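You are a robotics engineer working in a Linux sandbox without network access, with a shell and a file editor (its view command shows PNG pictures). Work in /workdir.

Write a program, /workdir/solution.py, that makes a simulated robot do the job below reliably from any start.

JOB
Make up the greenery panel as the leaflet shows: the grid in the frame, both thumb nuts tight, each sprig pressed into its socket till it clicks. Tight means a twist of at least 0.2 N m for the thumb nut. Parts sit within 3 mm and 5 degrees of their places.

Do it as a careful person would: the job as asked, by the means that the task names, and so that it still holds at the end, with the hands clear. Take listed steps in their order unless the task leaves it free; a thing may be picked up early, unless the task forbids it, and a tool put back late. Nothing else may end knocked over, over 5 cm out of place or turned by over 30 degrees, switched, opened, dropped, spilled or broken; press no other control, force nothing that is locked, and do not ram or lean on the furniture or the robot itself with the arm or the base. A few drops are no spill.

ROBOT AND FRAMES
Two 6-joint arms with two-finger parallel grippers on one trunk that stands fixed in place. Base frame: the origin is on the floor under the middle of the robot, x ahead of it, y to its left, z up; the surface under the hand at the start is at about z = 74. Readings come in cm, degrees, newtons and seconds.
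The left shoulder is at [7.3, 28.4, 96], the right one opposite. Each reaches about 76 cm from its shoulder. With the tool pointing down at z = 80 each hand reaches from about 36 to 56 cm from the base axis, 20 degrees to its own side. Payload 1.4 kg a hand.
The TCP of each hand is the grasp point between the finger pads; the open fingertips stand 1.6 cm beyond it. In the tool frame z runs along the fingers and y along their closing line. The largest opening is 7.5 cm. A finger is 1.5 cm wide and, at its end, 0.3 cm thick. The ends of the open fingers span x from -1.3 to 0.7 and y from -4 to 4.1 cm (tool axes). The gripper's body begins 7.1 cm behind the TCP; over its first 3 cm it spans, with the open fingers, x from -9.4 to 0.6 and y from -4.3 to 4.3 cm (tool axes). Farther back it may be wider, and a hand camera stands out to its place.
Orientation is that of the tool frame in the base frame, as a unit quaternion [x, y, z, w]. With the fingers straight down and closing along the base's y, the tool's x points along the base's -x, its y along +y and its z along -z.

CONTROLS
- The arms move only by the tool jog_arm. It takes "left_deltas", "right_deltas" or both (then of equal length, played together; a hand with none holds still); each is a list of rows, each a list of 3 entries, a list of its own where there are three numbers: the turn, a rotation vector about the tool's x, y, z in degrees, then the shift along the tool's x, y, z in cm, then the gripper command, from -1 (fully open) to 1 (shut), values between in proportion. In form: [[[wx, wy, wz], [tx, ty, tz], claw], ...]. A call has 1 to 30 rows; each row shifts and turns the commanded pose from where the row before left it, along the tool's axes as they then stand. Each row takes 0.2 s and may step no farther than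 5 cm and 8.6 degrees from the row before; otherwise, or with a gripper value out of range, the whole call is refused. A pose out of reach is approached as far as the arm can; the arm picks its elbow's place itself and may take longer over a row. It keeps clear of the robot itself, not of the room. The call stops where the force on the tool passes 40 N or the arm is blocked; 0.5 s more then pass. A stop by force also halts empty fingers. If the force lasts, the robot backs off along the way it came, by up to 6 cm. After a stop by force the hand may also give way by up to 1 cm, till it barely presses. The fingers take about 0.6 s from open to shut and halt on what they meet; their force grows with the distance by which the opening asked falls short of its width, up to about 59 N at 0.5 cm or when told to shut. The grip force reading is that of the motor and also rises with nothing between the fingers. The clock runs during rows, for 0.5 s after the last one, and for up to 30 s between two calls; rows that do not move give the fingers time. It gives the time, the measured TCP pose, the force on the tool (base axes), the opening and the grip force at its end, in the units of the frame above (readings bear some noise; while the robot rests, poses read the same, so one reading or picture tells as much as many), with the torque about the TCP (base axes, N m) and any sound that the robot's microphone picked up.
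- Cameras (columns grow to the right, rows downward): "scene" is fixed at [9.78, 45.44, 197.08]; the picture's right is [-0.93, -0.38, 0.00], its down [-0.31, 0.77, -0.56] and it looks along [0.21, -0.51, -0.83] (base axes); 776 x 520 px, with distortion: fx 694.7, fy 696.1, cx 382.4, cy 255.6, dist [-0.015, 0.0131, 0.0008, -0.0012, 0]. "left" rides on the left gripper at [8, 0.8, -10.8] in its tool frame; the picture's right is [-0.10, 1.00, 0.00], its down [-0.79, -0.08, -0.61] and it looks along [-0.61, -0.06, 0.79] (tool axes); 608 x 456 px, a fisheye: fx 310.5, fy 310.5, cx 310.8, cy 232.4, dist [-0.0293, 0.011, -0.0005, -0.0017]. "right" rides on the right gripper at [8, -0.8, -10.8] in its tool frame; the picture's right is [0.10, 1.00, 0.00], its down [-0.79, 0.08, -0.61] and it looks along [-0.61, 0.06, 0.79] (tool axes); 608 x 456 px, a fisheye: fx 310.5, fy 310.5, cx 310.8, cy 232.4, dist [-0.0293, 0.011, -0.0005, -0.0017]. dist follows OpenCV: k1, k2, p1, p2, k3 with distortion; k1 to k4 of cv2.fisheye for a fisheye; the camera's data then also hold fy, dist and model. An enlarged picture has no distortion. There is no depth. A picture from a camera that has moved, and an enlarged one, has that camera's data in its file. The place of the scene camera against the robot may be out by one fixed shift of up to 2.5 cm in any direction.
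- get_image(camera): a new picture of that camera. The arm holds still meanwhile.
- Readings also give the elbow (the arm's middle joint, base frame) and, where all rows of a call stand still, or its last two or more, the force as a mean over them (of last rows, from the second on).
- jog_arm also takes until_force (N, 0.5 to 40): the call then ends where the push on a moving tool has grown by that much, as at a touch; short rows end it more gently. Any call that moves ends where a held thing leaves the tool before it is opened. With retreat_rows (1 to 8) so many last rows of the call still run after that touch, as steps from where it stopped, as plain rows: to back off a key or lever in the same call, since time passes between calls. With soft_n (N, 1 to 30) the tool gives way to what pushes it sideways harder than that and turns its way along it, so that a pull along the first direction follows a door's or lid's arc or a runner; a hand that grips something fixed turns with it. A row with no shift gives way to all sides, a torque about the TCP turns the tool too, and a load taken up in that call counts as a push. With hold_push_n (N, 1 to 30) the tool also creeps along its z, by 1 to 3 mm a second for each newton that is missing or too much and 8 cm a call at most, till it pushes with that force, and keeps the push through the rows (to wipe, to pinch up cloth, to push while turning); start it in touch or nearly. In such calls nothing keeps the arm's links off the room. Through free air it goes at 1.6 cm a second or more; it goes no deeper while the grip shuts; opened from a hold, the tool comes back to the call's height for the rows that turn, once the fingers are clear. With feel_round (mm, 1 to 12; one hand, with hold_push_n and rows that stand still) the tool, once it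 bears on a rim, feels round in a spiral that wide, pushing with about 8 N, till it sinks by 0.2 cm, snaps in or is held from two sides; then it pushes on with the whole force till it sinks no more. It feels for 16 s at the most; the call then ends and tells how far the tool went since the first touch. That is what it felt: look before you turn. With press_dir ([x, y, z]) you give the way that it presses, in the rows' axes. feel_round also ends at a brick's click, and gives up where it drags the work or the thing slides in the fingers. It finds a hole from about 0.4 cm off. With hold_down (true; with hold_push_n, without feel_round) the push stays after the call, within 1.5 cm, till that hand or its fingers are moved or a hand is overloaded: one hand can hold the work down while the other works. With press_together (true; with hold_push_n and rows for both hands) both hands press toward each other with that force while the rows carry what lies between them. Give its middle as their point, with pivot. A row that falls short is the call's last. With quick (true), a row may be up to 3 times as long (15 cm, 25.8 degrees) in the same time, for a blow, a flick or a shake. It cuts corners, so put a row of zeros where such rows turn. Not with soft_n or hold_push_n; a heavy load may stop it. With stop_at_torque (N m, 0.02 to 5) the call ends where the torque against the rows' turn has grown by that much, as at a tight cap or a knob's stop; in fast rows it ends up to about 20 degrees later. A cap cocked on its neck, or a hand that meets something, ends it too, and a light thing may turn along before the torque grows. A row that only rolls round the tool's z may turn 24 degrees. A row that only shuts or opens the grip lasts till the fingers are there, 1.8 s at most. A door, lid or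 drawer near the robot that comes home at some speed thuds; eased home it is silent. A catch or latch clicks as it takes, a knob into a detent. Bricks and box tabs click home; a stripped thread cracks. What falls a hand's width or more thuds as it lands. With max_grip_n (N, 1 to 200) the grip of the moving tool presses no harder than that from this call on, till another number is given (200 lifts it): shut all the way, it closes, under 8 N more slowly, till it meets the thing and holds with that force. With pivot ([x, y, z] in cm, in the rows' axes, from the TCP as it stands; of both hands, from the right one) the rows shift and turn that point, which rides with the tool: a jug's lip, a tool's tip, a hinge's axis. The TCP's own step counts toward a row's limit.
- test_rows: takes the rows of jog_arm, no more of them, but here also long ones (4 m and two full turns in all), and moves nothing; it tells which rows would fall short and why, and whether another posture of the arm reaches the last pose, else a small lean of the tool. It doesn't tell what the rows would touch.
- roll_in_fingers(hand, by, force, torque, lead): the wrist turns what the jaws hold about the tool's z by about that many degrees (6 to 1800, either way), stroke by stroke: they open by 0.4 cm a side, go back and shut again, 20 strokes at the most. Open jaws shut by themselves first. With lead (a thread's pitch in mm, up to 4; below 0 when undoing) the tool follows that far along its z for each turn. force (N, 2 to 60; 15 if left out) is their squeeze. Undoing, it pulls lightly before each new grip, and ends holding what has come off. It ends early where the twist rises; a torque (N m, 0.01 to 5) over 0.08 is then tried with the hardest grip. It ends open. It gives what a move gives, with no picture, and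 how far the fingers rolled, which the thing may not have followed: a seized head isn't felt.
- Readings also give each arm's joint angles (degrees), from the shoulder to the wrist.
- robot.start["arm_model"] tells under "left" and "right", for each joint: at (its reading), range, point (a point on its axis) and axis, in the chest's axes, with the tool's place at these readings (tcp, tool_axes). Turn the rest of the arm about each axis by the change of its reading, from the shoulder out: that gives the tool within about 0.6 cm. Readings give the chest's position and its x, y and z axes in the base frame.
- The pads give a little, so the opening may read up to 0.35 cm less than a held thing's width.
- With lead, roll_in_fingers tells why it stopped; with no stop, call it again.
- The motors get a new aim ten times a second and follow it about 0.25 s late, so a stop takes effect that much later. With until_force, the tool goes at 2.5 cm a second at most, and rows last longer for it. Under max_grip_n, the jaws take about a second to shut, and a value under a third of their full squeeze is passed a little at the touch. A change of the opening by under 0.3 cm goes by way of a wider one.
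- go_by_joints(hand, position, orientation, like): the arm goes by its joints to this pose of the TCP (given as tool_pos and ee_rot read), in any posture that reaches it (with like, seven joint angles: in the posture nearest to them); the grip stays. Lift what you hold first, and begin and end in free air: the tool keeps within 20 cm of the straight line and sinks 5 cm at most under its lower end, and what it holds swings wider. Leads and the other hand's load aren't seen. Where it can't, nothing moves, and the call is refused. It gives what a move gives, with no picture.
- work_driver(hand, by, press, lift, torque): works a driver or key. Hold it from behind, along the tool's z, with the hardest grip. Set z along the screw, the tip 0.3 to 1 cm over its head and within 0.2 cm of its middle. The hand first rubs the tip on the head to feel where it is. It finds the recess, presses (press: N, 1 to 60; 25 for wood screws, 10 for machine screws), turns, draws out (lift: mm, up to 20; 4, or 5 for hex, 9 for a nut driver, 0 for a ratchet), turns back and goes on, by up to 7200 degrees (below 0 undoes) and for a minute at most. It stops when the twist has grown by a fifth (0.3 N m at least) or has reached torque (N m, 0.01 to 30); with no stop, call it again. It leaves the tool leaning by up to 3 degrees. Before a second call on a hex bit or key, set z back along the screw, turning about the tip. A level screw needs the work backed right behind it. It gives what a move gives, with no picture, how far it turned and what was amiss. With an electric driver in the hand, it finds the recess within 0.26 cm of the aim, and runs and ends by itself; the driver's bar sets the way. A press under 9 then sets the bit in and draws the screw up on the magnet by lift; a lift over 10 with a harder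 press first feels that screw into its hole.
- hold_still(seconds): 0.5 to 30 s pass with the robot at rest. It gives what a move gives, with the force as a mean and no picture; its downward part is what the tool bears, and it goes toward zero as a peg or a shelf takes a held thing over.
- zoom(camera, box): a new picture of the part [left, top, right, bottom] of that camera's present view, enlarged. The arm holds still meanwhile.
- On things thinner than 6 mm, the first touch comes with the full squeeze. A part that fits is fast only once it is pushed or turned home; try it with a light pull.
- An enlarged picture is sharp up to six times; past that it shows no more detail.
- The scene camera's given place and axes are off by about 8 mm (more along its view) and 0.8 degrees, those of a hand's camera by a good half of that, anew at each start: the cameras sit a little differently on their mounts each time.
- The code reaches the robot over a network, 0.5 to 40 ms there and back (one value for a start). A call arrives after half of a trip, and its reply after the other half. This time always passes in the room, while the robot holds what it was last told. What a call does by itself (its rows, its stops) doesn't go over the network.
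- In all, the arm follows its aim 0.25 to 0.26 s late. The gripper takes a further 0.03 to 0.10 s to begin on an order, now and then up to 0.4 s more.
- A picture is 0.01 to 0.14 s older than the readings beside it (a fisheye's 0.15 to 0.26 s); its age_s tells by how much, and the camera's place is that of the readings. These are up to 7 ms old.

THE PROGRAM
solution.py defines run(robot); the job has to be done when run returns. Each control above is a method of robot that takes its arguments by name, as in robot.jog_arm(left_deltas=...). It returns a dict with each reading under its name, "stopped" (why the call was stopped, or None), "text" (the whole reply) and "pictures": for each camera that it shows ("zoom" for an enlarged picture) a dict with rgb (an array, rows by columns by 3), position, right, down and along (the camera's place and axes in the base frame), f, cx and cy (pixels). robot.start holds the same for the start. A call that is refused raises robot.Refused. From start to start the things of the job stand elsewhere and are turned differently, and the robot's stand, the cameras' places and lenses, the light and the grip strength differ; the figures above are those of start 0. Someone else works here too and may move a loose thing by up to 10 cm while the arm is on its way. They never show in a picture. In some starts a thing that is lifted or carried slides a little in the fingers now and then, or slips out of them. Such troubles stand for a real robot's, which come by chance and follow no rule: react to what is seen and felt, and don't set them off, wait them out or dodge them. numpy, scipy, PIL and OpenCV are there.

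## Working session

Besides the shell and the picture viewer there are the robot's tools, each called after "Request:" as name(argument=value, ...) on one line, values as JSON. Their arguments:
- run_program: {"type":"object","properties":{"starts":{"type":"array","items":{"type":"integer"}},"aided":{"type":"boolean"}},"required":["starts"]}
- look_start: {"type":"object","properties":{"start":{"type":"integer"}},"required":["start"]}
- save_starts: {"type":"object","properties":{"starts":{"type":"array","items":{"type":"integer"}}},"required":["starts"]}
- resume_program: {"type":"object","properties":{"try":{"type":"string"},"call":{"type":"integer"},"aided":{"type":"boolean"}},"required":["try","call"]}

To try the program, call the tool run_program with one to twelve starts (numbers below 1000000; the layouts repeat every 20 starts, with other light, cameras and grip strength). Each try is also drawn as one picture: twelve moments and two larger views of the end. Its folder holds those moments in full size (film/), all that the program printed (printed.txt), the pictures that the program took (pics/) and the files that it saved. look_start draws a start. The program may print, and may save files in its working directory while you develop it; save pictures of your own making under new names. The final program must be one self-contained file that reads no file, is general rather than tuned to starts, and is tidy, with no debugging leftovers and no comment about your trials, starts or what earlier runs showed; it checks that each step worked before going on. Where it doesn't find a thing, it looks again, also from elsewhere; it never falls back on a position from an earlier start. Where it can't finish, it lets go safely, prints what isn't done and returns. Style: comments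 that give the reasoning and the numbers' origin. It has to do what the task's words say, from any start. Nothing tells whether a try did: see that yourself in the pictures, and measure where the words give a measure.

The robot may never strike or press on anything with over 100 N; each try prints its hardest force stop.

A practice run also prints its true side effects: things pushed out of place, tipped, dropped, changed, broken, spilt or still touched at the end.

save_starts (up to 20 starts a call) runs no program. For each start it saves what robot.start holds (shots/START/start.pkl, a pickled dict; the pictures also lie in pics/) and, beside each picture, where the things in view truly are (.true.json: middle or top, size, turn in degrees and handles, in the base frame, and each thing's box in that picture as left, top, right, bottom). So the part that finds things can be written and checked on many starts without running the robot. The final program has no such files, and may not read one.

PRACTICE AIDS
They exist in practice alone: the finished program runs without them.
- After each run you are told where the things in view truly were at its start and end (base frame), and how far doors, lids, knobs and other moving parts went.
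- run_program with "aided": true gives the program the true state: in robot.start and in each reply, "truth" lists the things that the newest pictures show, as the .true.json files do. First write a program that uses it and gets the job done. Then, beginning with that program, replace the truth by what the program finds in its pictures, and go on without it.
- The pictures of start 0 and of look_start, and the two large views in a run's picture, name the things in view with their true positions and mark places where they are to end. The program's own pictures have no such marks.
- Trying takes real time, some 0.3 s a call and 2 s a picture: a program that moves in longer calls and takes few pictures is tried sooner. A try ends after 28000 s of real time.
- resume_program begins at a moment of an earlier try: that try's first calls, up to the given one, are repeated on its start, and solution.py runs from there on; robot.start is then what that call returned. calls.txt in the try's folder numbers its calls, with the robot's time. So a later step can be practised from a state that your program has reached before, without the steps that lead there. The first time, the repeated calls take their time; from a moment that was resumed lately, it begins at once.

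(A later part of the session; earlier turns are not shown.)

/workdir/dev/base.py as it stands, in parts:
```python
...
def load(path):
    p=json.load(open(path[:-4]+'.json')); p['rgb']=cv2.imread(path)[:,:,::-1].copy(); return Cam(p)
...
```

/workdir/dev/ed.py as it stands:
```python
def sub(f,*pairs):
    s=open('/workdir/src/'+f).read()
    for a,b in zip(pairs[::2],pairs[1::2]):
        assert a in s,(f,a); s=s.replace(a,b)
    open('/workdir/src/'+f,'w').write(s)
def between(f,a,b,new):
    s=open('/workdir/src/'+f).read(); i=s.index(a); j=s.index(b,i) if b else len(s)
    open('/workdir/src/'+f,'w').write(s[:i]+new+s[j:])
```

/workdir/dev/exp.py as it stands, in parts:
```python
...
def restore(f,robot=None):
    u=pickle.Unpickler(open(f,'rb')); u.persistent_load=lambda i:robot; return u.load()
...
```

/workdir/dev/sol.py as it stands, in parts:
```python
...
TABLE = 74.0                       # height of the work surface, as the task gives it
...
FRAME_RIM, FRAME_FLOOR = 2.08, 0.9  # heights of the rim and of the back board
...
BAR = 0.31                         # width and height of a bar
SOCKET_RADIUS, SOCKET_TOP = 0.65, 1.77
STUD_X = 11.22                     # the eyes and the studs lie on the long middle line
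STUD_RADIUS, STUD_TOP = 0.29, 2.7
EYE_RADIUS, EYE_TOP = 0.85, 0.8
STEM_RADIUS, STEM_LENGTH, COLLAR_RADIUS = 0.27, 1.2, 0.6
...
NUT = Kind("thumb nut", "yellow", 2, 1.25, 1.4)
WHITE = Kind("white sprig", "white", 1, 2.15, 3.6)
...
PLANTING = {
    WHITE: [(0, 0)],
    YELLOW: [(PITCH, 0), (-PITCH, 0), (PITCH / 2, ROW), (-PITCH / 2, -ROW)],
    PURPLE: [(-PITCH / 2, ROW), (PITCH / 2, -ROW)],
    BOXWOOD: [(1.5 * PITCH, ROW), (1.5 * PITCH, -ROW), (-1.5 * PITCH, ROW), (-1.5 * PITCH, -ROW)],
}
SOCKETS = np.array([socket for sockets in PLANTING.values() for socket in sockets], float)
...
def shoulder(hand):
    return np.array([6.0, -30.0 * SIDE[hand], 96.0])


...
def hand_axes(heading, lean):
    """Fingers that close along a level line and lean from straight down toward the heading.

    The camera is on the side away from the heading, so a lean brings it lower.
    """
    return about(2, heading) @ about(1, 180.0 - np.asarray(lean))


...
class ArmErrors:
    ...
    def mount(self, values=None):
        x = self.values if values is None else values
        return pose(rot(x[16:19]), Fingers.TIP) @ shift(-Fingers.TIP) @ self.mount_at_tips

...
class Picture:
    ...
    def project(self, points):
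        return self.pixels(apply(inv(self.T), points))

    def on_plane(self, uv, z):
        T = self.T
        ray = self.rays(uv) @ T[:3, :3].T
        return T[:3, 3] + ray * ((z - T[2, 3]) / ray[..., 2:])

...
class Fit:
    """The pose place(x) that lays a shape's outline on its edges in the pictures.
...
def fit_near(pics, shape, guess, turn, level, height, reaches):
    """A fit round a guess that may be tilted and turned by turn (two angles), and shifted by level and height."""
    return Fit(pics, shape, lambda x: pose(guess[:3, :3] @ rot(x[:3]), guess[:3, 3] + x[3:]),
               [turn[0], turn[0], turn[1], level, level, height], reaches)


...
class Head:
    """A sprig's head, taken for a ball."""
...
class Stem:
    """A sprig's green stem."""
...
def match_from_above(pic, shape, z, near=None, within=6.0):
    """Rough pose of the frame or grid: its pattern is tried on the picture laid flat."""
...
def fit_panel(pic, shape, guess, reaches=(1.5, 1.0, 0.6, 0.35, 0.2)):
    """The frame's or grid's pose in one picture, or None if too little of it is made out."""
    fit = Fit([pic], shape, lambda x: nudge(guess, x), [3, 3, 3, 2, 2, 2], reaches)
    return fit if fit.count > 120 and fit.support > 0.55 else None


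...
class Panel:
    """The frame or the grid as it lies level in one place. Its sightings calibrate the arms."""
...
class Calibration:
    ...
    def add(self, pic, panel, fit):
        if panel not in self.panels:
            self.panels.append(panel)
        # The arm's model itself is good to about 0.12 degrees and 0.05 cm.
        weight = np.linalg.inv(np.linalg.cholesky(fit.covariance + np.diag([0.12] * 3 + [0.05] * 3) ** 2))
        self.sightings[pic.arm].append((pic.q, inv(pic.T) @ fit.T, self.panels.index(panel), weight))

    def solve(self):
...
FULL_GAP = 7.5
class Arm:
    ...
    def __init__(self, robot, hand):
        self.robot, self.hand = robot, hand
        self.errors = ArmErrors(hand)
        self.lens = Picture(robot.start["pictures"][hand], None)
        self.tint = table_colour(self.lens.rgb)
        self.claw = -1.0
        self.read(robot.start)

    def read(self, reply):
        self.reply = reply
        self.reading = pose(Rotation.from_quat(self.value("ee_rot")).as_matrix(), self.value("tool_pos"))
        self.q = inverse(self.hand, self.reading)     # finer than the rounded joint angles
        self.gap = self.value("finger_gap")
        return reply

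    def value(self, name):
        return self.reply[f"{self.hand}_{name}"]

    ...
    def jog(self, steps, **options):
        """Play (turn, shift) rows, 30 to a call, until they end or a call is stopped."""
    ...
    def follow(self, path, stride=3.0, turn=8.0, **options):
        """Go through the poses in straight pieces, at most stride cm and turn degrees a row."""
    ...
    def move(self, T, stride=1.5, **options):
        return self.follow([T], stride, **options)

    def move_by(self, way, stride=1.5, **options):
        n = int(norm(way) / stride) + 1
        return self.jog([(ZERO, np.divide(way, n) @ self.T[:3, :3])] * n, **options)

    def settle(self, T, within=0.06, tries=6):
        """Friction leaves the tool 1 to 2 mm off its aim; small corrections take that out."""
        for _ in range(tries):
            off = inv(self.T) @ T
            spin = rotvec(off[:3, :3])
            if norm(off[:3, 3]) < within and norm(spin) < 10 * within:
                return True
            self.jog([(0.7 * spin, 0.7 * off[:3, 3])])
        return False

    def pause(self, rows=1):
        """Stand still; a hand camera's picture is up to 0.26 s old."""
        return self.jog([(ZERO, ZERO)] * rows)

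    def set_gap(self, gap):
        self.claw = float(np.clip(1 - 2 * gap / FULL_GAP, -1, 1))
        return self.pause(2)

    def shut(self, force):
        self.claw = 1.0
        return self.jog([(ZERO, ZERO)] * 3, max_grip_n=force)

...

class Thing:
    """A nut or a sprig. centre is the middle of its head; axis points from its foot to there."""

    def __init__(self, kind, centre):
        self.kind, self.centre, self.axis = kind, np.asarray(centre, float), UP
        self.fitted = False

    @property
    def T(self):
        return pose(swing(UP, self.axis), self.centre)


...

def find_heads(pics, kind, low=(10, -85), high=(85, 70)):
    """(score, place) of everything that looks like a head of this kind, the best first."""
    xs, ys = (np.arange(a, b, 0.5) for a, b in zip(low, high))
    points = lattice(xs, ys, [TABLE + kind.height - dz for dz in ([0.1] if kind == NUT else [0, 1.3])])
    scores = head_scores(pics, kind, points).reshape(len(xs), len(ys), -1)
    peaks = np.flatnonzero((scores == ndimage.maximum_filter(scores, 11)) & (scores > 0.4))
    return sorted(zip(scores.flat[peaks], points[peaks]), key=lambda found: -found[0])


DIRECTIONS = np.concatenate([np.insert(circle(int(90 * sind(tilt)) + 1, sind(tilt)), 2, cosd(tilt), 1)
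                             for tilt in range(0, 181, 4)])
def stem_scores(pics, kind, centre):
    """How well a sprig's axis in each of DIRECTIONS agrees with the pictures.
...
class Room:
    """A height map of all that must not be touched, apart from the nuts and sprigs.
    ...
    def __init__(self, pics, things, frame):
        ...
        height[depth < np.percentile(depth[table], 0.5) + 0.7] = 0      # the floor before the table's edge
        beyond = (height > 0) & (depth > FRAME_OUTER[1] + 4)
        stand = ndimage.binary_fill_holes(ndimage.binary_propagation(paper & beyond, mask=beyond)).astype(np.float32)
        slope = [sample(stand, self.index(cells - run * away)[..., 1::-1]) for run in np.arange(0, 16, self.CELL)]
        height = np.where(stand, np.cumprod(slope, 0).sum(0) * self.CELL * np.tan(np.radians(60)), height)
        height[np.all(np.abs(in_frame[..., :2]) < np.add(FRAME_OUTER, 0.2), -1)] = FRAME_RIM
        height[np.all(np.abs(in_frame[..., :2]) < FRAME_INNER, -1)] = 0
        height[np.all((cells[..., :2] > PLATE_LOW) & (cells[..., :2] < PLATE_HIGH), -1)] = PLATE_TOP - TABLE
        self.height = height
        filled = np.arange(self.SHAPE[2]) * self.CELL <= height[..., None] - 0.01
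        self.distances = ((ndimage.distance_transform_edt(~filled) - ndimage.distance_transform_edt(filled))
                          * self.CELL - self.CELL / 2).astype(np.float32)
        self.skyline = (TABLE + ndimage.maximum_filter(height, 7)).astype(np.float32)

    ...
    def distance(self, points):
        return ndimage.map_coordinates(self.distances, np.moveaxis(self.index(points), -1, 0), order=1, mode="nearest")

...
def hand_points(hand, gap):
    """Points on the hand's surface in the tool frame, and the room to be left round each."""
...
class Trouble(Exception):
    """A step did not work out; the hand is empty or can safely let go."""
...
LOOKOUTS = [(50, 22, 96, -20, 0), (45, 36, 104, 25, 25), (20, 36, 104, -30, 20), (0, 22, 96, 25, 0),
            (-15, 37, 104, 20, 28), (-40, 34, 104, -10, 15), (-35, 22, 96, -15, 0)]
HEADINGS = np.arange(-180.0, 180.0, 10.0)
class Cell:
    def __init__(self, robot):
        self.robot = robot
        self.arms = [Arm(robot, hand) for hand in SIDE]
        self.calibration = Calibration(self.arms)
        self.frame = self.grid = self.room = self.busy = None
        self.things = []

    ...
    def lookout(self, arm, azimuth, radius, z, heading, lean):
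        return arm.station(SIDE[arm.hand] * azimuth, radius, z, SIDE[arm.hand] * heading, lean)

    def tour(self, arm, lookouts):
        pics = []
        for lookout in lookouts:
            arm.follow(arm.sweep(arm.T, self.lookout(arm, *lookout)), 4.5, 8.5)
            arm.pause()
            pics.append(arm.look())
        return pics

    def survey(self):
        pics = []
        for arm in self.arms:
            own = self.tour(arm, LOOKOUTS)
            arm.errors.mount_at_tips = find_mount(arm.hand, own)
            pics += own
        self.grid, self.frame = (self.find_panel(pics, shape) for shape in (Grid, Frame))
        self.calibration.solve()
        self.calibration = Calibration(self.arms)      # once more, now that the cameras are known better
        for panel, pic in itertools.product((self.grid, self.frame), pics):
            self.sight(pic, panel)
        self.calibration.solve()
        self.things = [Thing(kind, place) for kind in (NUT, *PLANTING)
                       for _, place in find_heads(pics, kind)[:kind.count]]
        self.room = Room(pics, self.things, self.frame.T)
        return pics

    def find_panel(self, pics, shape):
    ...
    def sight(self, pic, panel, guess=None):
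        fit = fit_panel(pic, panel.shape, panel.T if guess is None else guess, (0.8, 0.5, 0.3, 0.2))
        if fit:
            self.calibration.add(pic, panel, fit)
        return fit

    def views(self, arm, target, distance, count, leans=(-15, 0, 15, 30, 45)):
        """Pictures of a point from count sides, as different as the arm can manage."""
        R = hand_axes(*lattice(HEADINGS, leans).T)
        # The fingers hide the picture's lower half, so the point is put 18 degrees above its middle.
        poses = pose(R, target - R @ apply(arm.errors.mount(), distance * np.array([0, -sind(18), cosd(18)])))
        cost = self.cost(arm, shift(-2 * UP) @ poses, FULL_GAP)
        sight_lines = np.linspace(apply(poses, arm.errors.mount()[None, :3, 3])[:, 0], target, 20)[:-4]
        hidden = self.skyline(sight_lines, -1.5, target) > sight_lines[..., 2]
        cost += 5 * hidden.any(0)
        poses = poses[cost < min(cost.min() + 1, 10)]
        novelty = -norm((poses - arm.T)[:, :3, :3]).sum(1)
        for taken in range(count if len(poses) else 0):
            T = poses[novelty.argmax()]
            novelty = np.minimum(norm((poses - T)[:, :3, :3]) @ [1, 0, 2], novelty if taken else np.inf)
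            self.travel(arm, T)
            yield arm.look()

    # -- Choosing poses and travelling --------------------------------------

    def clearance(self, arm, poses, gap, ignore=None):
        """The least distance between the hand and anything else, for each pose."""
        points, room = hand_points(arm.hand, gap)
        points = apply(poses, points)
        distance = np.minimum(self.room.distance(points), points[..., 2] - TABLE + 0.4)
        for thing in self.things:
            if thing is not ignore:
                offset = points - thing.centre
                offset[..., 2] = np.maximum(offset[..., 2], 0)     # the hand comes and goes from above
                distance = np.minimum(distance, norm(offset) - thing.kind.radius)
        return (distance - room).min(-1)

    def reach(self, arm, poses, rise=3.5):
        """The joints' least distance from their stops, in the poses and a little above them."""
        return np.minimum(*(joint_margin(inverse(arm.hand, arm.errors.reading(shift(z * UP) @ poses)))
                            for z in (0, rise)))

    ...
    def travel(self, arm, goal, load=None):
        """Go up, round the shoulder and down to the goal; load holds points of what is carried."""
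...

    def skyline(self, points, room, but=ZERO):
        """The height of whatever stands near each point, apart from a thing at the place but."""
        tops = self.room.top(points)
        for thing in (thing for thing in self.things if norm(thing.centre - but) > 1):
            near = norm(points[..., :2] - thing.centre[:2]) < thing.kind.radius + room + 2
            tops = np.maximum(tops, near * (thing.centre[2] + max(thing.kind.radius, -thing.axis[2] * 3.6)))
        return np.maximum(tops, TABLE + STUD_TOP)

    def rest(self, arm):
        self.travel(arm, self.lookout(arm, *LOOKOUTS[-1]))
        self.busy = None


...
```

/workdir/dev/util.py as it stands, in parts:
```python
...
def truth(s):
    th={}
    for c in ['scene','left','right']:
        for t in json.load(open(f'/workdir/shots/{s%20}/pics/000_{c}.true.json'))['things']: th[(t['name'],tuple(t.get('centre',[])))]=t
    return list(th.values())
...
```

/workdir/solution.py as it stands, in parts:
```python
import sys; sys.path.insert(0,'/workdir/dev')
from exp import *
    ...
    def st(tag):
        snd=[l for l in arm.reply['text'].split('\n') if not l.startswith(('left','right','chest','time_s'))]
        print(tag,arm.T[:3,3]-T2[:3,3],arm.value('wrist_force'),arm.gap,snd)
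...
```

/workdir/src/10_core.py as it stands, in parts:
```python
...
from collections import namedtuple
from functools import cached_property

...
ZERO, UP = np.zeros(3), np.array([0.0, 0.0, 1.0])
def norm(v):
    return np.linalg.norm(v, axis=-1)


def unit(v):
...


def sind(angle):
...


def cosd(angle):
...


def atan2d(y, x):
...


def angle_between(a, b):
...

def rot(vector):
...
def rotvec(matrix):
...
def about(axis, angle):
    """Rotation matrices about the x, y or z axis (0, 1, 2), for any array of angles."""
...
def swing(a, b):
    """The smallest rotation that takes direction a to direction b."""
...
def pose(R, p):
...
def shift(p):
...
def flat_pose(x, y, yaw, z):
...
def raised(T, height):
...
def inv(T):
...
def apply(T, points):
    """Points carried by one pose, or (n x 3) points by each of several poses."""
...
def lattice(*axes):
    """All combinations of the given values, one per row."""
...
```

```bash
cd /workdir; cat > /tmp/e.py <<'E'
import sys; sys.path.insert(0,'/workdir/dev')
from ed import *
sub('70_world.py','''        self.height = height
''','''        self.height, self.cells = height, cells
        self.elbow_room = ndimage.distance_transform_edt(ndimage.binary_closing(table, iterations=3)
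                                                         & (height == 0)) * self.CELL
''')
sub('60_arm.py','''    def settle(self, T, within=0.06, tries=6):
        """Friction leaves the tool 1 to 2 mm off its aim; small corrections take that out."""
        for _ in range(tries):
            off = inv(self.T) @ T
            spin = rotvec(off[:3, :3])
            if norm(off[:3, 3]) < within and norm(spin) < 10 * within:
                return True
            self.jog([(0.7 * spin, 0.7 * off[:3, 3])])
        return False
''','''    def settle(self, T, within=0.1):
        """Friction leaves the tool 1 to 2 mm off its aim; small corrections take that out."""
        for _ in range(5):
            off = inv(self.T) @ T
            spin = rotvec(off[:3, :3])
            if norm((T - self.T)[:3, 3] * [1, 1, 0.5]) < within and norm(spin) < 0.7:
                return
            if norm(off[:3, 3]) > 0.4 or norm(spin) > 2:
                self.move(T, 0.7)
            else:
                self.jog([(0.7 * spin, 0.7 * off[:3, 3])])

    def lower(self, T, force):
        """Go straight down to the height of T or till it pushes with force; gives the height still left."""
        for _ in range(2):         # a brush that is over at once stops a call as well
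            left = self.T[2, 3] - T[2, 3]
            if left > 0.05 and not self.move_by(-left * UP, 0.2, until_force=force)["stopped"]:
                break
        return self.T[2, 3] - T[2, 3]
''','''        self.claw = -1.0
        self.read''','''        self.claw, self.heard = -1.0, ""
        self.read''','''        self.gap = self.value("finger_gap")
''','''        self.gap = self.value("finger_gap")
        self.heard += "".join(line for line in reply["text"].splitlines() if line.startswith("heard"))
''','''    def set_gap(self, gap):
        self.claw = float(np.clip(1 - 2 * gap / FULL_GAP, -1, 1))
        return self.pause(2)
''','''    def set_gap(self, gap):
        self.claw = float(np.clip(1 - 2 * gap / FULL_GAP, -1, 1))
        for _ in range(3):
            if abs(self.gap - gap) > 0.15:
                self.pause()
''','''        return self.jog([(ZERO, ZERO)] * 3, max_grip_n=force)''','''        return self.jog([(ZERO, ZERO)] * 2, max_grip_n=force)''')
between('80_cell.py','        sight_lines =','        poses = poses[cost','''        cost += 5 * self.hidden(arm, poses, target)
''')
sub('80_cell.py','''    # -- Choosing poses and travelling''','''    def hidden(self, arm, poses, target):
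        """For each pose, whether something stands between the hand's camera and the target."""
        line = np.linspace(poses[..., :3, :] @ arm.errors.mount()[:, 3], target, 20)[:-3]
        hidden = self.room.distance(line) < 0.3
        for thing in self.things:
            if norm(thing.centre - target) > 1:
                hidden |= norm(line - thing.centre) < thing.kind.radius + 0.8
        return hidden.any(0)

    def look_round(self):
        """New pictures of the whole table from both arms."""
        pics = []
        for arm in self.arms:
            arm.set_gap(FULL_GAP)
            self.travel(arm, self.lookout(arm, *LOOKOUTS[0]))
            pics += self.tour(arm, LOOKOUTS)
        return pics

    # -- Choosing poses and travelling''','''    def skyline(self, points, room, but=ZERO):
        """The height of whatever stands near each point, apart from a thing at the place but."""''','''    def skyline(self, points, room):
        """The height of whatever stands near each point."""''','''        for thing in (thing for thing in self.things if norm(thing.centre - but) > 1):''','''        for thing in self.things:''')
E
python3 /tmp/e.py
cat > src/85_handle.py <<'E'
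# ---------------------------------------------------------------------------
# Handling nuts and sprigs
# ---------------------------------------------------------------------------

# How each is handled: where its head's middle lies in the tool frame, the jaws' opening before
# the grip, how far the hand hovers from it, and the tilts at which it lies still on the table.
Manner = namedtuple("Manner", "hold opening hover rests")
NUT_MANNER = Manner(np.array([0.05, 0, 0.85]), 3.6, 2.5, (0, 90))
SPRIG_MANNER = Manner(np.array([-0.3, 0, 0.3]), 5.6, 4.5, (57, 90, 120))
SQUEEZE = 40                       # N; neither part is harmed, and a ball turns less in a firm grip

# A way to take a thing: the hand's pose in the thing's frame, and whether it can be fitted from that grip.
Plan = namedtuple("Plan", "cost arm thing grip direct")


def manner(kind):
    return NUT_MANNER if kind == NUT else SPRIG_MANNER


def grips(kind, leans, sides):
    """Hand poses round a thing in its own frame, a row of all headings for each lean and sideways tilt."""
    lean, side, heading = lattice(leans, [0] if kind == NUT else sides, HEADINGS).T.reshape(3, -1, len(HEADINGS))
    R = about(2, heading) @ about(0, side) @ hand_axes(0, lean)
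    return pose(R, -R @ manner(kind).hold), lean, side


def backed(T, distance):
    """Tool poses drawn back as steeply upward as the fingers can slide past what lies between them."""
    return shift(distance * unit(UP - T[..., 2:3, 1] * T[..., :3, 1])) @ T


def resting_height(kind, tilt):
    """How high the head's middle is when a thing at this tilt touches the table."""
    if kind == NUT:
        return np.maximum(0.6 * np.abs(cosd(tilt)) + kind.radius * sind(tilt), kind.height * cosd(tilt))
    return np.maximum(WHITE.radius, kind.height * cosd(tilt) + STEM_RADIUS * sind(tilt))


class Handler(Cell):
    held = in_hand = None          # the nut or sprig in the busy hand, and its pose in the tool frame

    # -- Finding ------------------------------------------------------------

    def recognise(self, pics, thing, within):
        """Put a thing where the pictures show one of its kind that no other accounts for."""
        others = [other.centre for other in self.things if other is not thing]
        found = [(score - 0.02 * min(norm(place - thing.centre), 8), place)
                 for score, place in find_heads(pics, thing.kind, np.maximum(thing.centre[:2] - within, WORK_LOW),
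                                                np.minimum(thing.centre[:2] + within, WORK_HIGH))
                 if score > 0.55 and all(norm(place - other) > 2.8 for other in others)]
        if found:
            thing.centre = max(found, key=lambda candidate: candidate[0])[1]
        return bool(found)

    def locate(self, arm, thing):
        """Measure a loose thing's place and axis in two close views; False if it was elsewhere."""
        expected = thing.centre
        arm.set_gap(FULL_GAP)
        views = [(pic, arm.zoom(expected, 6)) for pic in self.views(arm, expected, 19, 2, (0, 15, 30, 45))]
        pics, zooms = [view[0] for view in views], [view[1] for view in views]
        if not self.recognise(pics, thing, 13) and not self.recognise(self.look_round(), thing, np.inf):
            raise Trouble(f"a {thing.kind.name} is nowhere to be seen")
        if norm((thing.centre - expected)[:2]) > 2.2:
            return False
        if thing.kind == NUT:
            axes = [UP, -UP, *(about(2, HEADINGS[::3]) @ [1, 0, 0])]
            fit = max((fit_near(zooms, Nut, pose(swing(UP, axis), thing.centre), (10, 0), 1, 1, (1.0, 0.6, 0.3, 0.2))
                       for axis in axes), key=lambda fit: fit.support + 0.1 * fit.T[2, 2])
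            thing.centre, thing.axis = fit.T[:3, 3], UP if fit.T[2, 2] > cosd(15) else fit.T[:3, 2]
        else:
            fit = fit_near(zooms, Head(thing.kind), shift(thing.centre), (0, 0), 1, 1, (1.2, 0.8, 0.6))
            thing.centre = fit.T[:3, 3]
            scores = stem_scores(zooms, thing.kind, thing.centre)
            log('stem', scores[0], scores.max(), DIRECTIONS[scores.argmax()])
            scores[0] = max(scores[0], 0) + 0.35      # most stand upright, and the holder hides the stem
            scores[thing.centre[2] - thing.kind.height * DIRECTIONS[:, 2] < TABLE - 0.6] = -np.inf
            axis = DIRECTIONS[(scores + 0.05 * DIRECTIONS[:, 2]).argmax()]
            thing.axis = UP if axis[2] > cosd(10) else axis
        log('located', thing.kind.name, thing.centre, thing.axis, fit.support)
        return fit.support > 0.35

    # -- Choosing a grip ----------------------------------------------------

    def grip_cost(self, arm, poses, thing):
        """The cost of hand poses on a thing, with the way to and from them."""
        how = manner(thing.kind)
        return np.maximum(*(self.cost(arm, backed(poses, d), how.opening, thing) for d in (0, how.hover / 2)))

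    def fitting_cost(self, arm, poses, thing, foot):
        """The cost of hand poses that hold a thing with its foot on a stud or socket."""
        sunk = raised(poses, 0 if thing.kind == NUT else -STEM_LENGTH)
        return self.grip_cost(arm, sunk, thing) + 6 * self.hidden(arm, poses, foot)

    def plan(self, thing, foot, arms):
        """The best way to take a thing whose foot is to go to a point.

        A sprig is fitted from a lean of 20 degrees or more, as only then the hand's camera sees
        its stem. Where no grip suits both ends, the thing is first laid down more handily.
        """
        goal, plans = shift(foot + thing.kind.height * UP), []
        leans, best = (np.arange(-36, 50, 12), 12) if thing.kind == NUT else (np.arange(20, 70, 8), 28)
        for arm in arms:
            G, lean, side = grips(thing.kind, leans, np.arange(-45, 50, 15))
            cost = self.grip_cost(arm, thing.T @ G, thing) + np.abs(lean - best) / 16 + np.abs(side) / 15
            able = np.isfinite(cost.min(1))
            if able.any():
                cost[able] += self.fitting_cost(arm, goal @ G[able], thing, foot).min(1)[:, None]
                cost += self.hidden(arm, thing.T @ G, thing.centre)
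                plans.append(Plan(cost.min(), arm, thing, G.reshape(-1, 4, 4)[cost.argmin()], True))
        for arm in arms if min([plan.cost for plan in plans] + [np.inf]) > 9 else ():
            G, lean, side = grips(thing.kind, np.arange(-150, 210, 12), (-30, -15, 0, 15, 30))
            cost = self.grip_cost(arm, thing.T @ G, thing) + np.abs(lean - best) / 30 + np.abs(side) / 15 + 9
            plans.append(Plan(cost.min(), arm, thing, G.reshape(-1, 4, 4)[cost.argmin()], False))
        return min(plans, key=lambda plan: plan.cost + (plan.arm is not self.busy))

    # -- Taking, carrying and laying down -----------------------------------

    def fetch(self, kind, foot):
        """End with a thing of this kind in a hand that can bring its foot to the point."""
        loose = [thing for thing in self.things if thing.kind == kind and not thing.fitted]
        if not loose:
            raise Trouble(f"no {kind.name} is left")
        plan = min((self.plan(thing, foot, self.arms) for thing in loose), key=lambda plan: plan.cost)
        for _ in range(12):
            arm, thing = plan.arm, plan.thing
            self.study(arm)
            found = self.locate(arm, thing)
            plan = self.plan(thing, foot, self.arms)
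            log('plan', plan.cost, plan.arm.hand, plan.direct, -plan.grip[2, :3])
            if np.isinf(plan.cost):
                raise Trouble(f"a {kind.name} is out of reach")
            if found and plan.arm is arm and self.take(plan):
                if self.inspect() and self.fitting_pose(foot)[0] < 16:
                    return
                self.lay_down()
        raise Trouble(f"no good grip on a {kind.name} was found")

    def take(self, plan):
        """Grip a thing and lift it; False if it is no longer where it was seen."""
        arm, thing, how = plan.arm, plan.thing, manner(plan.thing.kind)
        shape, reaches = (Nut, (0.6, 0.3, 0.2)) if thing.kind == NUT else (Head(thing.kind), (0.9, 0.6, 0.5))
        arm.set_gap(how.opening)
        self.travel(arm, backed(thing.T @ plan.grip, how.hover))
        for _ in range(2):         # a look from just above it, and one when it is between the fingers
            fit = fit_near([arm.zoom(thing.centre, 4.5)], shape, thing.T, (0, 0), 0.25, 0.15, reaches)
            log('take', fit.support, fit.x[3:])
            if fit.support < 0.35:
                arm.move(backed(thing.T @ plan.grip, how.hover))
                return False
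            thing.centre = fit.T[:3, 3]
            T = thing.T @ plan.grip
            arm.settle(raised(T, max(0, TABLE + 0.2 - apply(T, hand_points(arm.hand, how.opening)[0])[:, 2].min())))
        arm.shut(SQUEEZE)
        log('gap', arm.gap, apply(inv(arm.T), thing.centre))
        if arm.gap < 1.3 * thing.kind.radius:
            self.release(arm, how)
            return False
        self.things.remove(thing)
        self.held, self.in_hand = thing, inv(arm.T) @ thing.T
        self.in_hand[1, 3] = 0     # the jaws centre it
        arm.move_by(3 * UP, 0.7)
        return True

    def release(self, arm, how):
        """Open the jaws and draw the hand back; what it held is noted where it is left."""
        if self.held:
            T = arm.T @ self.in_hand
            self.held.centre, self.held.axis = T[:3, 3], T[:3, 2]
            self.things.append(self.held)
            self.held = None
        arm.set_gap(how.opening)
        arm.move(backed(arm.T, how.hover))

    def check_grip(self):
        if self.busy.gap < 1.3 * self.held.kind.radius:
            raise Trouble(f"a {self.held.kind.name} slipped out of the fingers")

    def inspect(self):
        """Measure how the held thing lies in the hand; gives the picture, or None if that fails."""
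        self.check_grip()
        arm, kind, T = self.busy, self.held.kind, self.busy.T
        pic = arm.zoom(apply(T @ self.in_hand, -1.3 * UP), kind.radius + 2.2)

        def fit_in_hand(shape, spread, reaches):
            H = self.in_hand
            fit = Fit([pic], shape, lambda x: T @ pose(rot([*x[:2], 0]) @ H[:3, :3], H[:3, 3] + x[2:]), spread, reaches)
            log(' inhand', fit.count, fit.support, fit.x)
            return fit

        if kind == NUT:
            fit = fit_in_hand(Nut, [1, 6, 0.2, 0.1, 0.2], (0.6, 0.3, 0.2, 0.12))
        else:
            head = fit_in_hand(Head(kind), [0, 0, 0.3, 0.01, 0.3], (0.9, 0.6, 0.5))
            if head.support > 0.3:
                self.in_hand = inv(T) @ head.T
            fit = fit_in_hand(Stem, [5, 3, 0.08, 0.03, 0.08], (0.4, 0.25, 0.15, 0.1))
            if fit.support < 0.6:  # it is not as it seemed: look for the stem all round the head
                scores = stem_scores([pic], kind, apply(T, self.in_hand[:3, 3]))
                axis = DIRECTIONS[(scores + 0.05 * DIRECTIONS @ (T @ self.in_hand)[:3, 2]).argmax()]
                self.in_hand[:3, :3] = swing(UP, axis @ T[:3, :3])
                fit = fit_in_hand(Stem, [5, 5, 0.08, 0.03, 0.08], (0.4, 0.25, 0.15, 0.1))
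        if fit.support < 0.5 or fit.count < 15:
            return None
        self.in_hand = inv(T) @ fit.T
        return pic

    def upright(self, R, foot):
        """The hand pose nearest to the axes R that stands the held thing upright on a point."""
        R = swing(R @ self.in_hand[:3, 2], UP) @ R
        return pose(R, foot - R @ apply(self.in_hand, -self.held.kind.height * UP))

    def fitting_pose(self, foot):
        """The cheapest hand pose that stands the held thing on a stud or socket, after its cost."""
        poses = pose(about(2, HEADINGS), foot) @ self.upright(self.busy.T[:3, :3], ZERO)
        cost = self.fitting_cost(self.busy, poses, self.held, foot) - self.reach(self.busy, poses) / 50
        return cost.min(), poses[cost.argmin()]

    def carry(self, goal):
        kind = self.held.kind
        self.travel(self.busy, goal, apply(self.in_hand, [-kind.height * UP, *kind.radius * DIRECTIONS[::100]]))
        self.check_grip()

    def lay_down(self):
        """Lay the held thing on a free part of the table, so that it is easy to take again."""
        arm, thing, how = self.busy, self.held, manner(self.held.kind)
        spots, space = self.room.cells[::6, ::6].reshape(-1, 3), self.room.elbow_room[::6, ::6].ravel()
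        for other in self.things:
            space = np.minimum(space, norm(spots[:, :2] - other.centre[:2]) - other.kind.radius)
        merit = (np.minimum(space, 8) - np.abs(norm((spots - shoulder(arm.hand))[:, :2]) - 36) / 4
                 - norm(spots - arm.T[:3, 3]) / 30)
        options = []
        for spot, tilt in itertools.product(spots[np.argsort(-merit)[:6]], how.rests):
            lying = pose(about(2, HEADINGS[::2]) @ about(1, tilt), spot + resting_height(thing.kind, tilt) * UP)
            poses = lying[:, None] @ pose(about(2, HEADINGS[::2]), ZERO) @ inv(self.in_hand)
            next_grip = grips(thing.kind, [max(28, tilt - 40)], [0])[0][0, len(HEADINGS) // 2]
            cost = (self.grip_cost(arm, poses, thing) + tilt / 10 + 3 * np.abs(poses[..., 2, 1])
                    + np.minimum(self.grip_cost(arm, lying @ next_grip, thing), 8)[:, None])
            options.append((cost.min(), poses.reshape(-1, 4, 4)[cost.argmin()]))
        cost, T = min(options, key=lambda option: option[0])
        log('lay', cost, (T @ self.in_hand)[:3, 3], (T @ self.in_hand)[:3, 2])
        self.carry(raised(T, 1))
        arm.lower(raised(T, -0.6), 4)
        self.release(arm, how)


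E
cat > src/90_job.py <<'E'
# ---------------------------------------------------------------------------
# The job
# ---------------------------------------------------------------------------

PINCH = np.array([0.0, 0.0, 1.0])      # the middle of the fingertips' flat ends, in the tool frame
GRID_MANNER = Manner(PINCH, 3.0, 4.0, (0,))
GRID_POINTS = lattice(np.linspace(-12.7, 12.7, 9), np.linspace(-8, 8, 6), [0])
TIGHT = 0.38                           # N m: the 0.2 asked, and what friction may add to the reading


def pinch(heading, lean, foot):
    """Poses in which the fingertips hold an upright round thing and end level with its point foot."""
    R = hand_axes(heading, lean)
    drop = np.maximum(0.7 * sind(lean), -0.45 * sind(lean)) + 0.6 * cosd(lean)
    return pose(R, foot + np.multiply.outer(drop, UP) - R @ PINCH)


class Job(Handler):
    def __init__(self, robot):
        super().__init__(robot)
        self.studied, self.nuts = set(), {}

    def steps(self):
        """The leaflet's steps in their order."""
        yield "finding the parts", self.survey
        yield "the grid in the frame", self.seat_grid
        for name, x in (("first", STUD_X), ("second", -STUD_X)):
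            yield f"the {name} thumb nut", partial(self.fasten, x)
        for kind in PLANTING:
            for number in range(kind.count):
                yield f"{kind.name} {number + 1}", partial(self.plant, kind)

    def do(self):
        steps = list(self.steps())
        while steps:
            for _ in range(6):
                try:
                    log('==', steps[0][0], self.arms[0].reply['time_s'], self.arms[1].reply['time_s'])
                    steps[0][1]()
                    break
                except (Trouble, self.robot.Refused) as trouble:
                    print(f"{steps[0][0]}: {trouble}")
                    self.let_go()
            else:
                break
            del steps[0]
            checkpoint(self, len(steps))
        if self.busy:
            self.rest(self.busy)
        print("Not done: " + ", ".join(name for name, _ in steps) if steps else "The panel is made up.")

    def let_go(self):
        """Empty the hand safely after a step has gone wrong."""
        arm = self.busy
        if self.held:
            try:
                self.check_grip()
                self.lay_down()
            except (Trouble, self.robot.Refused):
                thing = self.held
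                self.release(arm, manner(thing.kind))
                thing.centre[2], thing.axis = TABLE + thing.kind.height, UP
        elif arm and arm.claw == 1:
            if arm.gap > 0.5:
                arm.lower(raised(arm.T, TABLE + 2 - arm.T[2, 3]), 6)
            self.release(arm, GRID_MANNER)

    # -- The grid -----------------------------------------------------------

    def plan_grid(self, grid):
        """The arm, its pose on one of the grid's sockets, and the grid's pose in the frame."""
        index, heading, lean = lattice(range(len(SOCKETS)), HEADINGS, range(0, 50, 10)).T
        sockets = SOCKETS[index.astype(int)]
        poses = pinch(heading, lean, np.column_stack([sockets, np.full(len(index), BAR + 0.2)]))
        # Best is a grip at the middle, where the grid hangs level, with an eye to either side of the camera.
        awkward = lean / 15 + norm(sockets) / 2 + np.abs(cosd(heading))
        plans = []
        for arm, turn in itertools.product(self.arms, (0, 180)):
            seat = flat_pose(0, 0, turn, FRAME_FLOOR)
            cost = awkward + sum(self.cost(arm, T @ poses, GRID_MANNER.opening) for T in (grid, self.frame.T @ seat))
            plans.append((cost.min(), arm, poses[cost.argmin()], seat))
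        cost, *plan = min(plans, key=lambda plan: plan[0])
        if np.isinf(cost):
            raise Trouble("the grid is out of reach")
        return plan

    def locate_grid(self, arm, near):
        """The grid's pose, looked for near a pose and then everywhere."""
        arm.set_gap(FULL_GAP)
        for look in (lambda: self.views(arm, near[:3, 3], 27, 2), self.look_round):
            for pic in look():
                guesses = [near] + [match_from_above(pic, Grid, TABLE + z) for z in (0, FRAME_RIM)]
                fits = [fit for fit in (fit_panel(pic, Grid, guess) for guess in guesses) if fit]
                if fits:
                    return max(fits, key=lambda fit: fit.count).T
        raise Trouble("the grid is nowhere to be seen")

    def is_seated(self, grid):
        """Both eyes are round their studs and down on the back board; on a stud's top one is 1.8 cm higher."""
        eyes = np.abs(apply(inv(self.frame.T) @ grid, [[STUD_X, 0, 0], [-STUD_X, 0, 0]]))
        log('eyes', eyes.ravel())
        return bool(np.all(np.abs(eyes - [STUD_X, 0, FRAME_FLOOR]) < [0.7, 0.7, 0.45]))

    def seat_grid(self):
        for _ in range(4):
            arm = self.plan_grid(self.loose_grid)[0]
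            self.loose_grid = self.locate_grid(arm, self.loose_grid)
            if self.is_seated(self.loose_grid):
                self.grid = Panel(Grid, self.loose_grid, TABLE + FRAME_FLOOR)
                return
            arm, grip, seat = self.plan_grid(self.loose_grid)
            if arm not in self.studied:
                for pic in self.views(arm, self.frame.T[:3, 3], 27, 3):
                    self.sight(pic, self.frame)
                self.calibration.solve()
            if self.take_grid(arm, grip):
                self.lay_grid(arm, inv(grip), seat)
        raise Trouble("the grid does not go down over the studs")

    def take_grid(self, arm, grip):
        arm.set_gap(GRID_MANNER.opening)
        self.travel(arm, raised(self.loose_grid @ grip, 5))
        for height in (1.8, 0):
            fit = fit_panel(arm.look(), Grid, self.loose_grid)
            if not fit:
                return False
            self.loose_grid = fit.T
            arm.settle(raised(fit.T @ grip, height))
        arm.shut(200)
        if arm.gap < SOCKET_RADIUS:
            raise Trouble("the fingers missed the grid")
        arm.move_by(3 * UP, 0.7)
        arm.pause()
        return True

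    def lay_grid(self, arm, in_hand, seat):
        """Carry the held grid to the frame and lower its eyes over the studs."""

        def held(pics):
            fit = fit_near(pics, Grid, arm.T @ in_hand, (4, 4), 0.5, 0.5, (1.0, 0.6, 0.35, 0.2, 0.12))
            log('held', fit.count, fit.support, fit.x)
            if arm.gap < SOCKET_RADIUS or fit.support < 0.35:
                raise Trouble("the grid slipped in the fingers")
            return inv(arm.T) @ fit.T

        in_hand, frame = held([arm.look()]), self.frame.T
        try:
            self.travel(arm, raised(frame @ seat @ inv(in_hand), 3.2), apply(in_hand, GRID_POINTS))
            for attempt in range(7):
                zooms = [arm.zoom(apply(frame, [x, 0, STUD_TOP]), 3) for x in (STUD_X, -STUD_X)]
                in_hand = held([arm.look(), *zooms])
                fit = fit_near(zooms, Studs, frame, (0.1, 1), 0.4, 0.07, (0.8, 0.4, 0.2, 0.1))
                log('studs', fit.count, fit.support, fit.x)
                if fit.support > 0.3:
                    frame = fit.T
                home = frame @ seat @ inv(in_hand)
                arm.settle(raised(home, STUD_TOP - FRAME_FLOOR + 0.3), 0.06)
                if attempt:        # the first look only brings the eyes close over the studs
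                    left = arm.lower(raised(home, -0.2), 5)
                    log('left', left, (arm.T - home)[:3, 3])
                    if left < 0.6:
                        break
        finally:
            self.loose_grid = arm.T @ in_hand
        self.release(arm, GRID_MANNER)

    def study(self, arm):
        """Calibrate an arm on the seated grid before it first works there."""
        if arm not in self.studied:
            arm.set_gap(FULL_GAP)
            for pic in self.views(arm, self.grid.T[:3, 3], 24, 4, (0, 15, 30)):
                fit = self.sight(pic, self.grid)
                log('study', fit and fit.support, fit and fit.x)
            self.calibration.solve()
            self.studied.add(arm)

    # -- The nuts -----------------------------------------------------------

    def fasten(self, x):
        if x not in self.nuts:
            self.nuts[x] = self.set_nut(x)
        self.tighten(self.busy, x)
        # The frame has a little play between its stops, and turning the nut may have moved it.
        self.grid, self.studied = Panel(Grid, self.grid.T, self.grid.z), set()

    def set_nut(self, x):
        """Put a nut on a stud, where it sinks by 0.38 cm before its thread begins."""
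        top = [x, 0, STUD_TOP - FRAME_FLOOR]
        self.fetch(NUT, apply(self.grid.T, top))
        arm, nut, stud = self.busy, self.held, apply(self.grid.T, top)
        self.carry(raised(self.fitting_pose(stud)[1], 1.0))
        for attempt in range(4):
            zoom = self.inspect()
            if not zoom:
                break
            fit = fit_near([arm.look(), zoom], Grid, self.grid.T, (0.15, 0.3), 0.2, 0.06, (0.5, 0.3, 0.2, 0.12))
            log('grid', fit.count, fit.support, fit.x)
            stud = apply(fit.T, top)
            T = self.upright(arm.T[:3, :3], stud)
            arm.settle(raised(T, 0.25), 0.06)
            left = arm.lower(raised(T, -0.6), 4)
            if left > 0.42 and attempt:
                arm.jog([(ZERO, ZERO)] * 5, hold_push_n=6, feel_round=3)
            log('sunk', left, (arm.T - T)[:3, 3])
            if 0.2 < T[2, 3] - arm.T[2, 3] < 0.7:
                self.check_grip()
                self.release(arm, NUT_MANNER._replace(hover=0))
                nut.fitted, nut.centre = True, apply(fit.T, [x, 0, EYE_TOP + NUT.height])
                return nut
            arm.move_by(UP)
        raise Trouble("the nut does not go on its stud")

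    def stroke(self, arm, nut):
        """The hand poses of the longest clockwise stroke round a nut.

        At a lean of 12 degrees the wrist stays nearly over the nut; more lean reaches farther.
        """
        offset, strokes = nut.centre - shoulder(arm.hand), []
        headings = atan2d(offset[1], offset[0]) + np.arange(104, -105, -8)
        for lean in (12, 0, 20, 28, 36):
            poses = pinch(headings, np.full(len(headings), lean), nut.centre - 0.4 * UP)
            runs, count = ndimage.label(self.cost(arm, raised(poses, 1), NUT_MANNER.opening, nut) < 2.5)
            strokes += [(np.sum(runs == run) - abs(lean - 12) / 4, poses[runs == run]) for run in range(1, count + 1)]
        if not strokes:
            raise Trouble("there is no room to turn the nut")
        return max(strokes, key=lambda stroke: stroke[0])[1]

    def tighten(self, arm, x):
        """Run the nut down stroke by stroke (6.3 turns), then twist it tight in small steps."""
        nut = self.nuts[x]
        stroke = self.stroke(arm, nut)
        log('stroke', len(stroke), stroke[0][:3, 2])

        def grip_afresh(force):
            arm.set_gap(NUT_MANNER.opening)
            arm.follow(stroke[norm((stroke - arm.T)[:, :3, 1]).argmin()::-1], 4.5, 8.5)
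            arm.settle(stroke[0], 0.2)
            arm.shut(force)
            if arm.gap < NUT.radius:
                self.nuts.pop(x).fitted = False
                raise Trouble("the nut is not on its stud")

        if norm(arm.T[:3, 3] - nut.centre) > 2.5:
            self.travel(arm, raised(stroke[0], 2.5))
        turned = 0
        while turned < 4500:
            grip_afresh(30)
            # The hand sinks by 0.1 cm in a stroke, so the nut is pressed lightly into its thread.
            arm.follow(shift(np.linspace(ZERO, -0.1 * UP, len(stroke) - 1)) @ stroke[1:], 4.5, 8.5, stop_at_torque=0.25)
            turned += 8 * (len(stroke) - 1)
            log(' turned', turned, arm.value('wrist_force'), arm.value('moment')[2], arm.gap, bool(arm.reply['stopped']))
            if arm.reply["stopped"] or turned > 2600:
                grip_afresh(200)
                if self.twist(arm, nut):
                    break
        else:
            raise Trouble("the nut does not get tight")
        self.release(arm, NUT_MANNER)
        fit = fit_near([arm.zoom(nut.centre, 3)], Nut, nut.T, (1, 0), 0.08, 0.5, (0.6, 0.3, 0.2))
        log('nut', fit.support, fit.x)
        if fit.support < 0.35 or fit.x[5] > 0.35:
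            raise Trouble("the nut is not down on the grid")

    @staticmethod
    def twist(arm, nut):
        """Turn by 2 degrees at a time; True once the nut has twice in a row stood up to TIGHT."""
        step = pose(about(2, -2), nut.centre) @ shift(-nut.centre)
        torques = [0]
        for _ in range(18):
            arm.move(step @ arm.T)
            torques.append(arm.value("moment")[2])
            if min(torques[-2:]) > TIGHT:
                break
        log('twist', torques)
        return min(torques[-2:]) > TIGHT

    # -- The sprigs ---------------------------------------------------------

    def plant(self, kind):
        """Fit a sprig into the farthest free socket for its kind, so that none is later in the hand's way."""
        tops = [np.array([*xy, SOCKET_TOP]) for xy in PLANTING[kind]]
        free = [top for top in tops if not any(thing.fitted and norm((thing.centre - apply(self.grid.T, top))[:2]) < 2
                                               for thing in self.things)]
        top = max(free, key=lambda top: norm(apply(self.grid.T, top) - shoulder("right")))
        self.fetch(kind, apply(self.grid.T, top))
        arm, sprig, socket = self.busy, self.held, apply(self.grid.T, top)
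        self.carry(raised(self.fitting_pose(socket)[1], 0.9))
        for _ in range(6):
            zoom = self.inspect()
            if not zoom:
                break
            fit = fit_near([zoom], Socket, shift(socket), (0, 0), 0.25, 0.04, (0.5, 0.3, 0.15, 0.1))
            log(' socket', fit.count, fit.support, fit.x[3:])
            if fit.support > 0.35:
                socket = fit.T[:3, 3]
            tip = apply(arm.T @ self.in_hand, Stem.TIP)
            if abs(tip[2] - socket[2]) < 0.35 and _:
                # The stem bears on the socket's rim, which tells how far along the line of sight its tip is.
                self.in_hand[:3, 3] += (zoom.on_plane(zoom.project(tip), socket[2]) - tip) @ arm.T[:3, :3]
                log(' rim', tip - socket, apply(arm.T @ self.in_hand, Stem.TIP) - socket)
                arm.move_by(0.5 * UP)
            T = self.upright(arm.T[:3, :3], socket)
            arm.settle(raised(T, 0.3), 0.06)
            left = arm.lower(raised(T, -0.7), 4)
            log(' left', left, (arm.T - T)[:3, 3])
            if left < 0.35:
                if self.press(arm, T):
                    sprig.fitted = True
                    self.release(arm, SPRIG_MANNER._replace(opening=5.2))
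                    return
                arm.move(raised(T, 0.9), 0.5)
        raise Trouble(f"the {kind.name} does not go into its socket")

    @staticmethod
    def press(arm, T):
        """Press a sprig whose stem is in its socket; True when it clicks, which takes about 7 N."""
        arm.heard = ""
        for force in (8, 12):
            arm.lower(raised(T, -STEM_LENGTH - 0.35), force)
            log(' press', (arm.T - T)[:3, 3], arm.value('wrist_force'), arm.heard)
            if "snap" in arm.heard or "click" in arm.heard:
                return True
        return False


def run(robot):
    Job(robot).do()
E
cat > /tmp/e.py <<'E'
import sys; sys.path.insert(0,'/workdir/dev')
from ed import *
sub('10_core.py','import cached_property','import cached_property, partial')
sub('70_world.py','def find_heads(pics, kind, low=(10, -85), high=(85, 70)):','def find_heads(pics, kind, low=WORK_LOW, high=WORK_HIGH):','class Thing:','''WORK_LOW, WORK_HIGH = (10, -85), (85, 70)      # corners of the part of the table that is searched


class Thing:''')
sub('80_cell.py','''        self.room = Room(pics, self.things, self.frame.T)
        return pics
''','''        self.room, self.loose_grid = Room(pics, self.things, self.frame.T), self.grid.T
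''','self.frame = self.grid = self.room','self.frame = self.grid = self.loose_grid = self.room')
E
python3 /tmp/e.py
cat > dev/hooks.py <<'E'


# ---- development hooks (never part of the final file)
import pickle as _pickle
np.set_printoptions(precision=2, suppress=True, linewidth=190)
def log(*a):
    with open('log.txt', 'a') as f: print(*[round(float(x), 2) if isinstance(x, (float, np.floating)) else x for x in a], file=f)
class _P(_pickle.Pickler):
    def persistent_id(s, o):
        if isinstance(o, Picture):
            for k in ('smooth', 'colours', 'clear'): o.__dict__.pop(k, None)
            o.masks = {}
        if isinstance(o, type) and globals().get(o.__name__) is o and o.__module__ == __name__: return 'class ' + o.__name__
        if isinstance(o, Room) and not s.room: return 'room'
        return 'robot' if o is s.robot and o is not None else None
def dump(o, f, robot=None, room=False):
    with open(f, 'wb') as fh: p = _P(fh); p.robot = robot; p.room = room; p.dump(o)
def undump(f, robot=None):
    import os
    u = _pickle.Unpickler(open(f, 'rb'))
    u.persistent_load = lambda i: robot if i == 'robot' else undump(os.path.dirname(f) + '/room.pkl') if i == 'room' else globals()[i[6:]]
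    return u.load()
_count = [0]
class Counting:
    def __init__(s, r): s._r = r; s.start = r.start; s.Refused = r.Refused
    def __getattr__(s, n):
        f = getattr(s._r, n)
        def g(**k):
            _count[0] += 1
            r = f(**k)
            if r.get('stopped') and 'as was asked' not in r['stopped'] and 'amount asked' not in r['stopped']: log('  STOP', _count[0], r['stopped'][:150])
            for l in r['text'].splitlines():
                if l.startswith('heard') and 'snap' not in l: log('  HEARD', _count[0], l)
            return r
        return g
def checkpoint(job, left):
    import os
    if not os.path.exists('room.pkl'): dump(job.room, 'room.pkl', room=True)
    dump((job, left, _count[0]), f'cp{left}.pkl', job.robot); log('checkpoint', left, 'call', _count[0])
def _wrap(name):
    f = getattr(Arm, name)
    def g(arm, *a):
        import os, copy
        p = f(arm, *a); os.makedirs('p', exist_ok=True)
        q = copy.copy(p); q.rgb = cv2.imencode('.jpg', p.rgb[:, :, ::-1], [1, 97, cv2.IMWRITE_JPEG_SAMPLING_FACTOR, cv2.IMWRITE_JPEG_SAMPLING_FACTOR_444])[1]; q.arm = copy.copy(arm); q.arm.lens = q.arm.reply = None
        J = _job[0]
        dump((q, a, J.in_hand, J.held, J.things, J.grid, J.frame), f'p/{_count[0]}.pkl', arm.robot); log(f'  #{_count[0]}', name)
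        return p
    setattr(Arm, name, g)
_job = [None]
_wrap('look'); _wrap('zoom')
RESUME = None
def run(robot):
    robot = Counting(robot)
    if RESUME:
        job, left, _count[0] = undump(RESUME, robot)
        for arm in job.arms: arm.read(robot.start)
        every = Job.steps
        Job.steps = lambda s: list(every(s))[-left:][:LIMIT]
    else:
        job = Job(robot); every = Job.steps
        Job.steps = lambda s: [x for x in every(s) if not any(k in x[0] for k in SKIP)]
    _job[0] = job
    try: job.do()
    except Exception:
        import traceback; log(traceback.format_exc()); raise
LIMIT = None; SKIP = ()
E
cat > dev/build.sh <<'E'
#!/bin/bash
# build.sh [extra python line]: development build
cd /workdir; cat src/*.py dev/hooks.py > dev/sol.py; cp dev/sol.py solution.py; echo "$1" >> solution.py; python3 -m pyflakes solution.py 2>/dev/null
python3 -c "import ast;ast.parse(open('/workdir/solution.py').read())"
E
dev/build.sh; df -h /workdir | tail -1; du -sh runs
```

```text
/dev/vda        252G  2.4G   79G   3% /
937M	runs
```

```bash
cd /workdir/dev; cat > t7.py <<'E'
from exp import *
# planner over all layouts with true positions, nominal arms
J,c,z,here=restore('/workdir/runs/012_start1/tight.pkl'); J.held=None
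for a in J.arms: a.errors.values[:]=0
class R0:
    def distance(s,p):
        d=np.maximum(np.stack([p[...,0]-15.5,abs(p[...,1])-44,p[...,2]-85],-1),0); return norm(d)
J.room=R0()
K={'thu':NUT,'whi':WHITE,'yel':YELLOW,'pur':PURPLE,'box':BOXWOOD}
for s in (0,3,7,11,12,14,15,19):
    tr=truth(s); J.things=[]
    for t in tr:
        if 'sprig' in t['name'] and 'holder' not in t['name'] or 'thumb' in t['name']:
            k=K[t['name'][:3]]; J.things.append(Thing(k,np.add(t['centre'],[0,0,.4 if k==NUT else .9])))
    F={0:(39,-28,-90),3:(49,-28,-90),7:(49,-8,-90),11:(49,-28,-90),12:(49,-28,-90),14:(49,-8,-90),15:(39,-28,-90),19:(40,15,-45)}[s]
    G=flat_pose(*F,74.9); print('==',s); t0=time.time()
    jobs=[(NUT,apply(G,[x,0,1.8])) for x in (STUD_X,-STUD_X)]
    for k in PLANTING: jobs+=[(k,p) for p in sorted((apply(G,[*xy,SOCKET_TOP]) for xy in PLANTING[k]),key=lambda p:-norm(p-shoulder('right')))]
    for k,foot in jobs:
        p=min((J.plan(t,foot,J.arms) for t in J.things if t.kind==k and not t.fitted),key=lambda p:p.cost); J.busy=p.arm
        a=-p.grip[2,:3]; o=f'{k.name[:3]}({p.thing.centre[0]:.0f},{p.thing.centre[1]:.0f}) {p.arm.hand[0]} c{p.cost:.1f} l{atan2d(a[0],a[2]):.0f} s{np.degrees(np.arcsin(a[1])):.0f}'+('' if p.direct else ' REGRASP')
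        p.thing.fitted=True; p.thing.centre=foot+(.4 if k==NUT else 2.4)*UP
        if k==NUT: st=J.stroke(p.arm,p.thing); o+=f' stroke {8*len(st)-8} l{angle_between(st[0][:3,2],-UP):.0f}'
        if p.cost>1.5 or k==NUT: print(o,end='; ')
    print(round(time.time()-t0))
E
python3 t7.py
```

```text
== 0
thu(53,-20) r c0.0 l12 s-0 stroke 208 l12; thu(46,-8) r c0.0 l12 s-0 stroke 208 l12; 7
== 3
thu(40,-10) r c0.0 l12 s-0 stroke 208 l12; thu(29,-34) r c0.0 l12 s-0 stroke 208 l12; 7
== 7
thu(32,3) r c0.0 l12 s-0 stroke 208 l12; thu(63,-11) r c1.9 l36 s-0 stroke 144 l28; yel(71,-33) r c1.5 l52 s-0; 7
== 11
thu(25,-14) r c0.0 l12 s-0 stroke 208 l12; thu(63,-43) r c1.4 l24 s-0 stroke 208 l12; pur(62,-67) r c1.6 l44 s-0; 7
== 12
thu(36,-22) r c0.0 l12 s-0 stroke 208 l12; thu(42,-10) r c0.0 l12 s-0 stroke 208 l12; 7
== 14
thu(30,2) r c0.0 l12 s-0 stroke 208 l12; thu(35,8) r c1.0 l24 s-0 stroke 144 l28; 7
== 15
thu(24,-32) r c0.0 l12 s-0 stroke 208 l12; thu(39,-9) r c0.0 l12 s-0 stroke 208 l12; 7
== 19
thu(24,4) r c1.0 l24 s-0 stroke 112 l28; thu(56,-18) r c1.9 l36 s-0 stroke 64 l28; whi(74,13) l c2.7 l52 s-15; box(73,-2) r c4.9 l60 s30; 8
```

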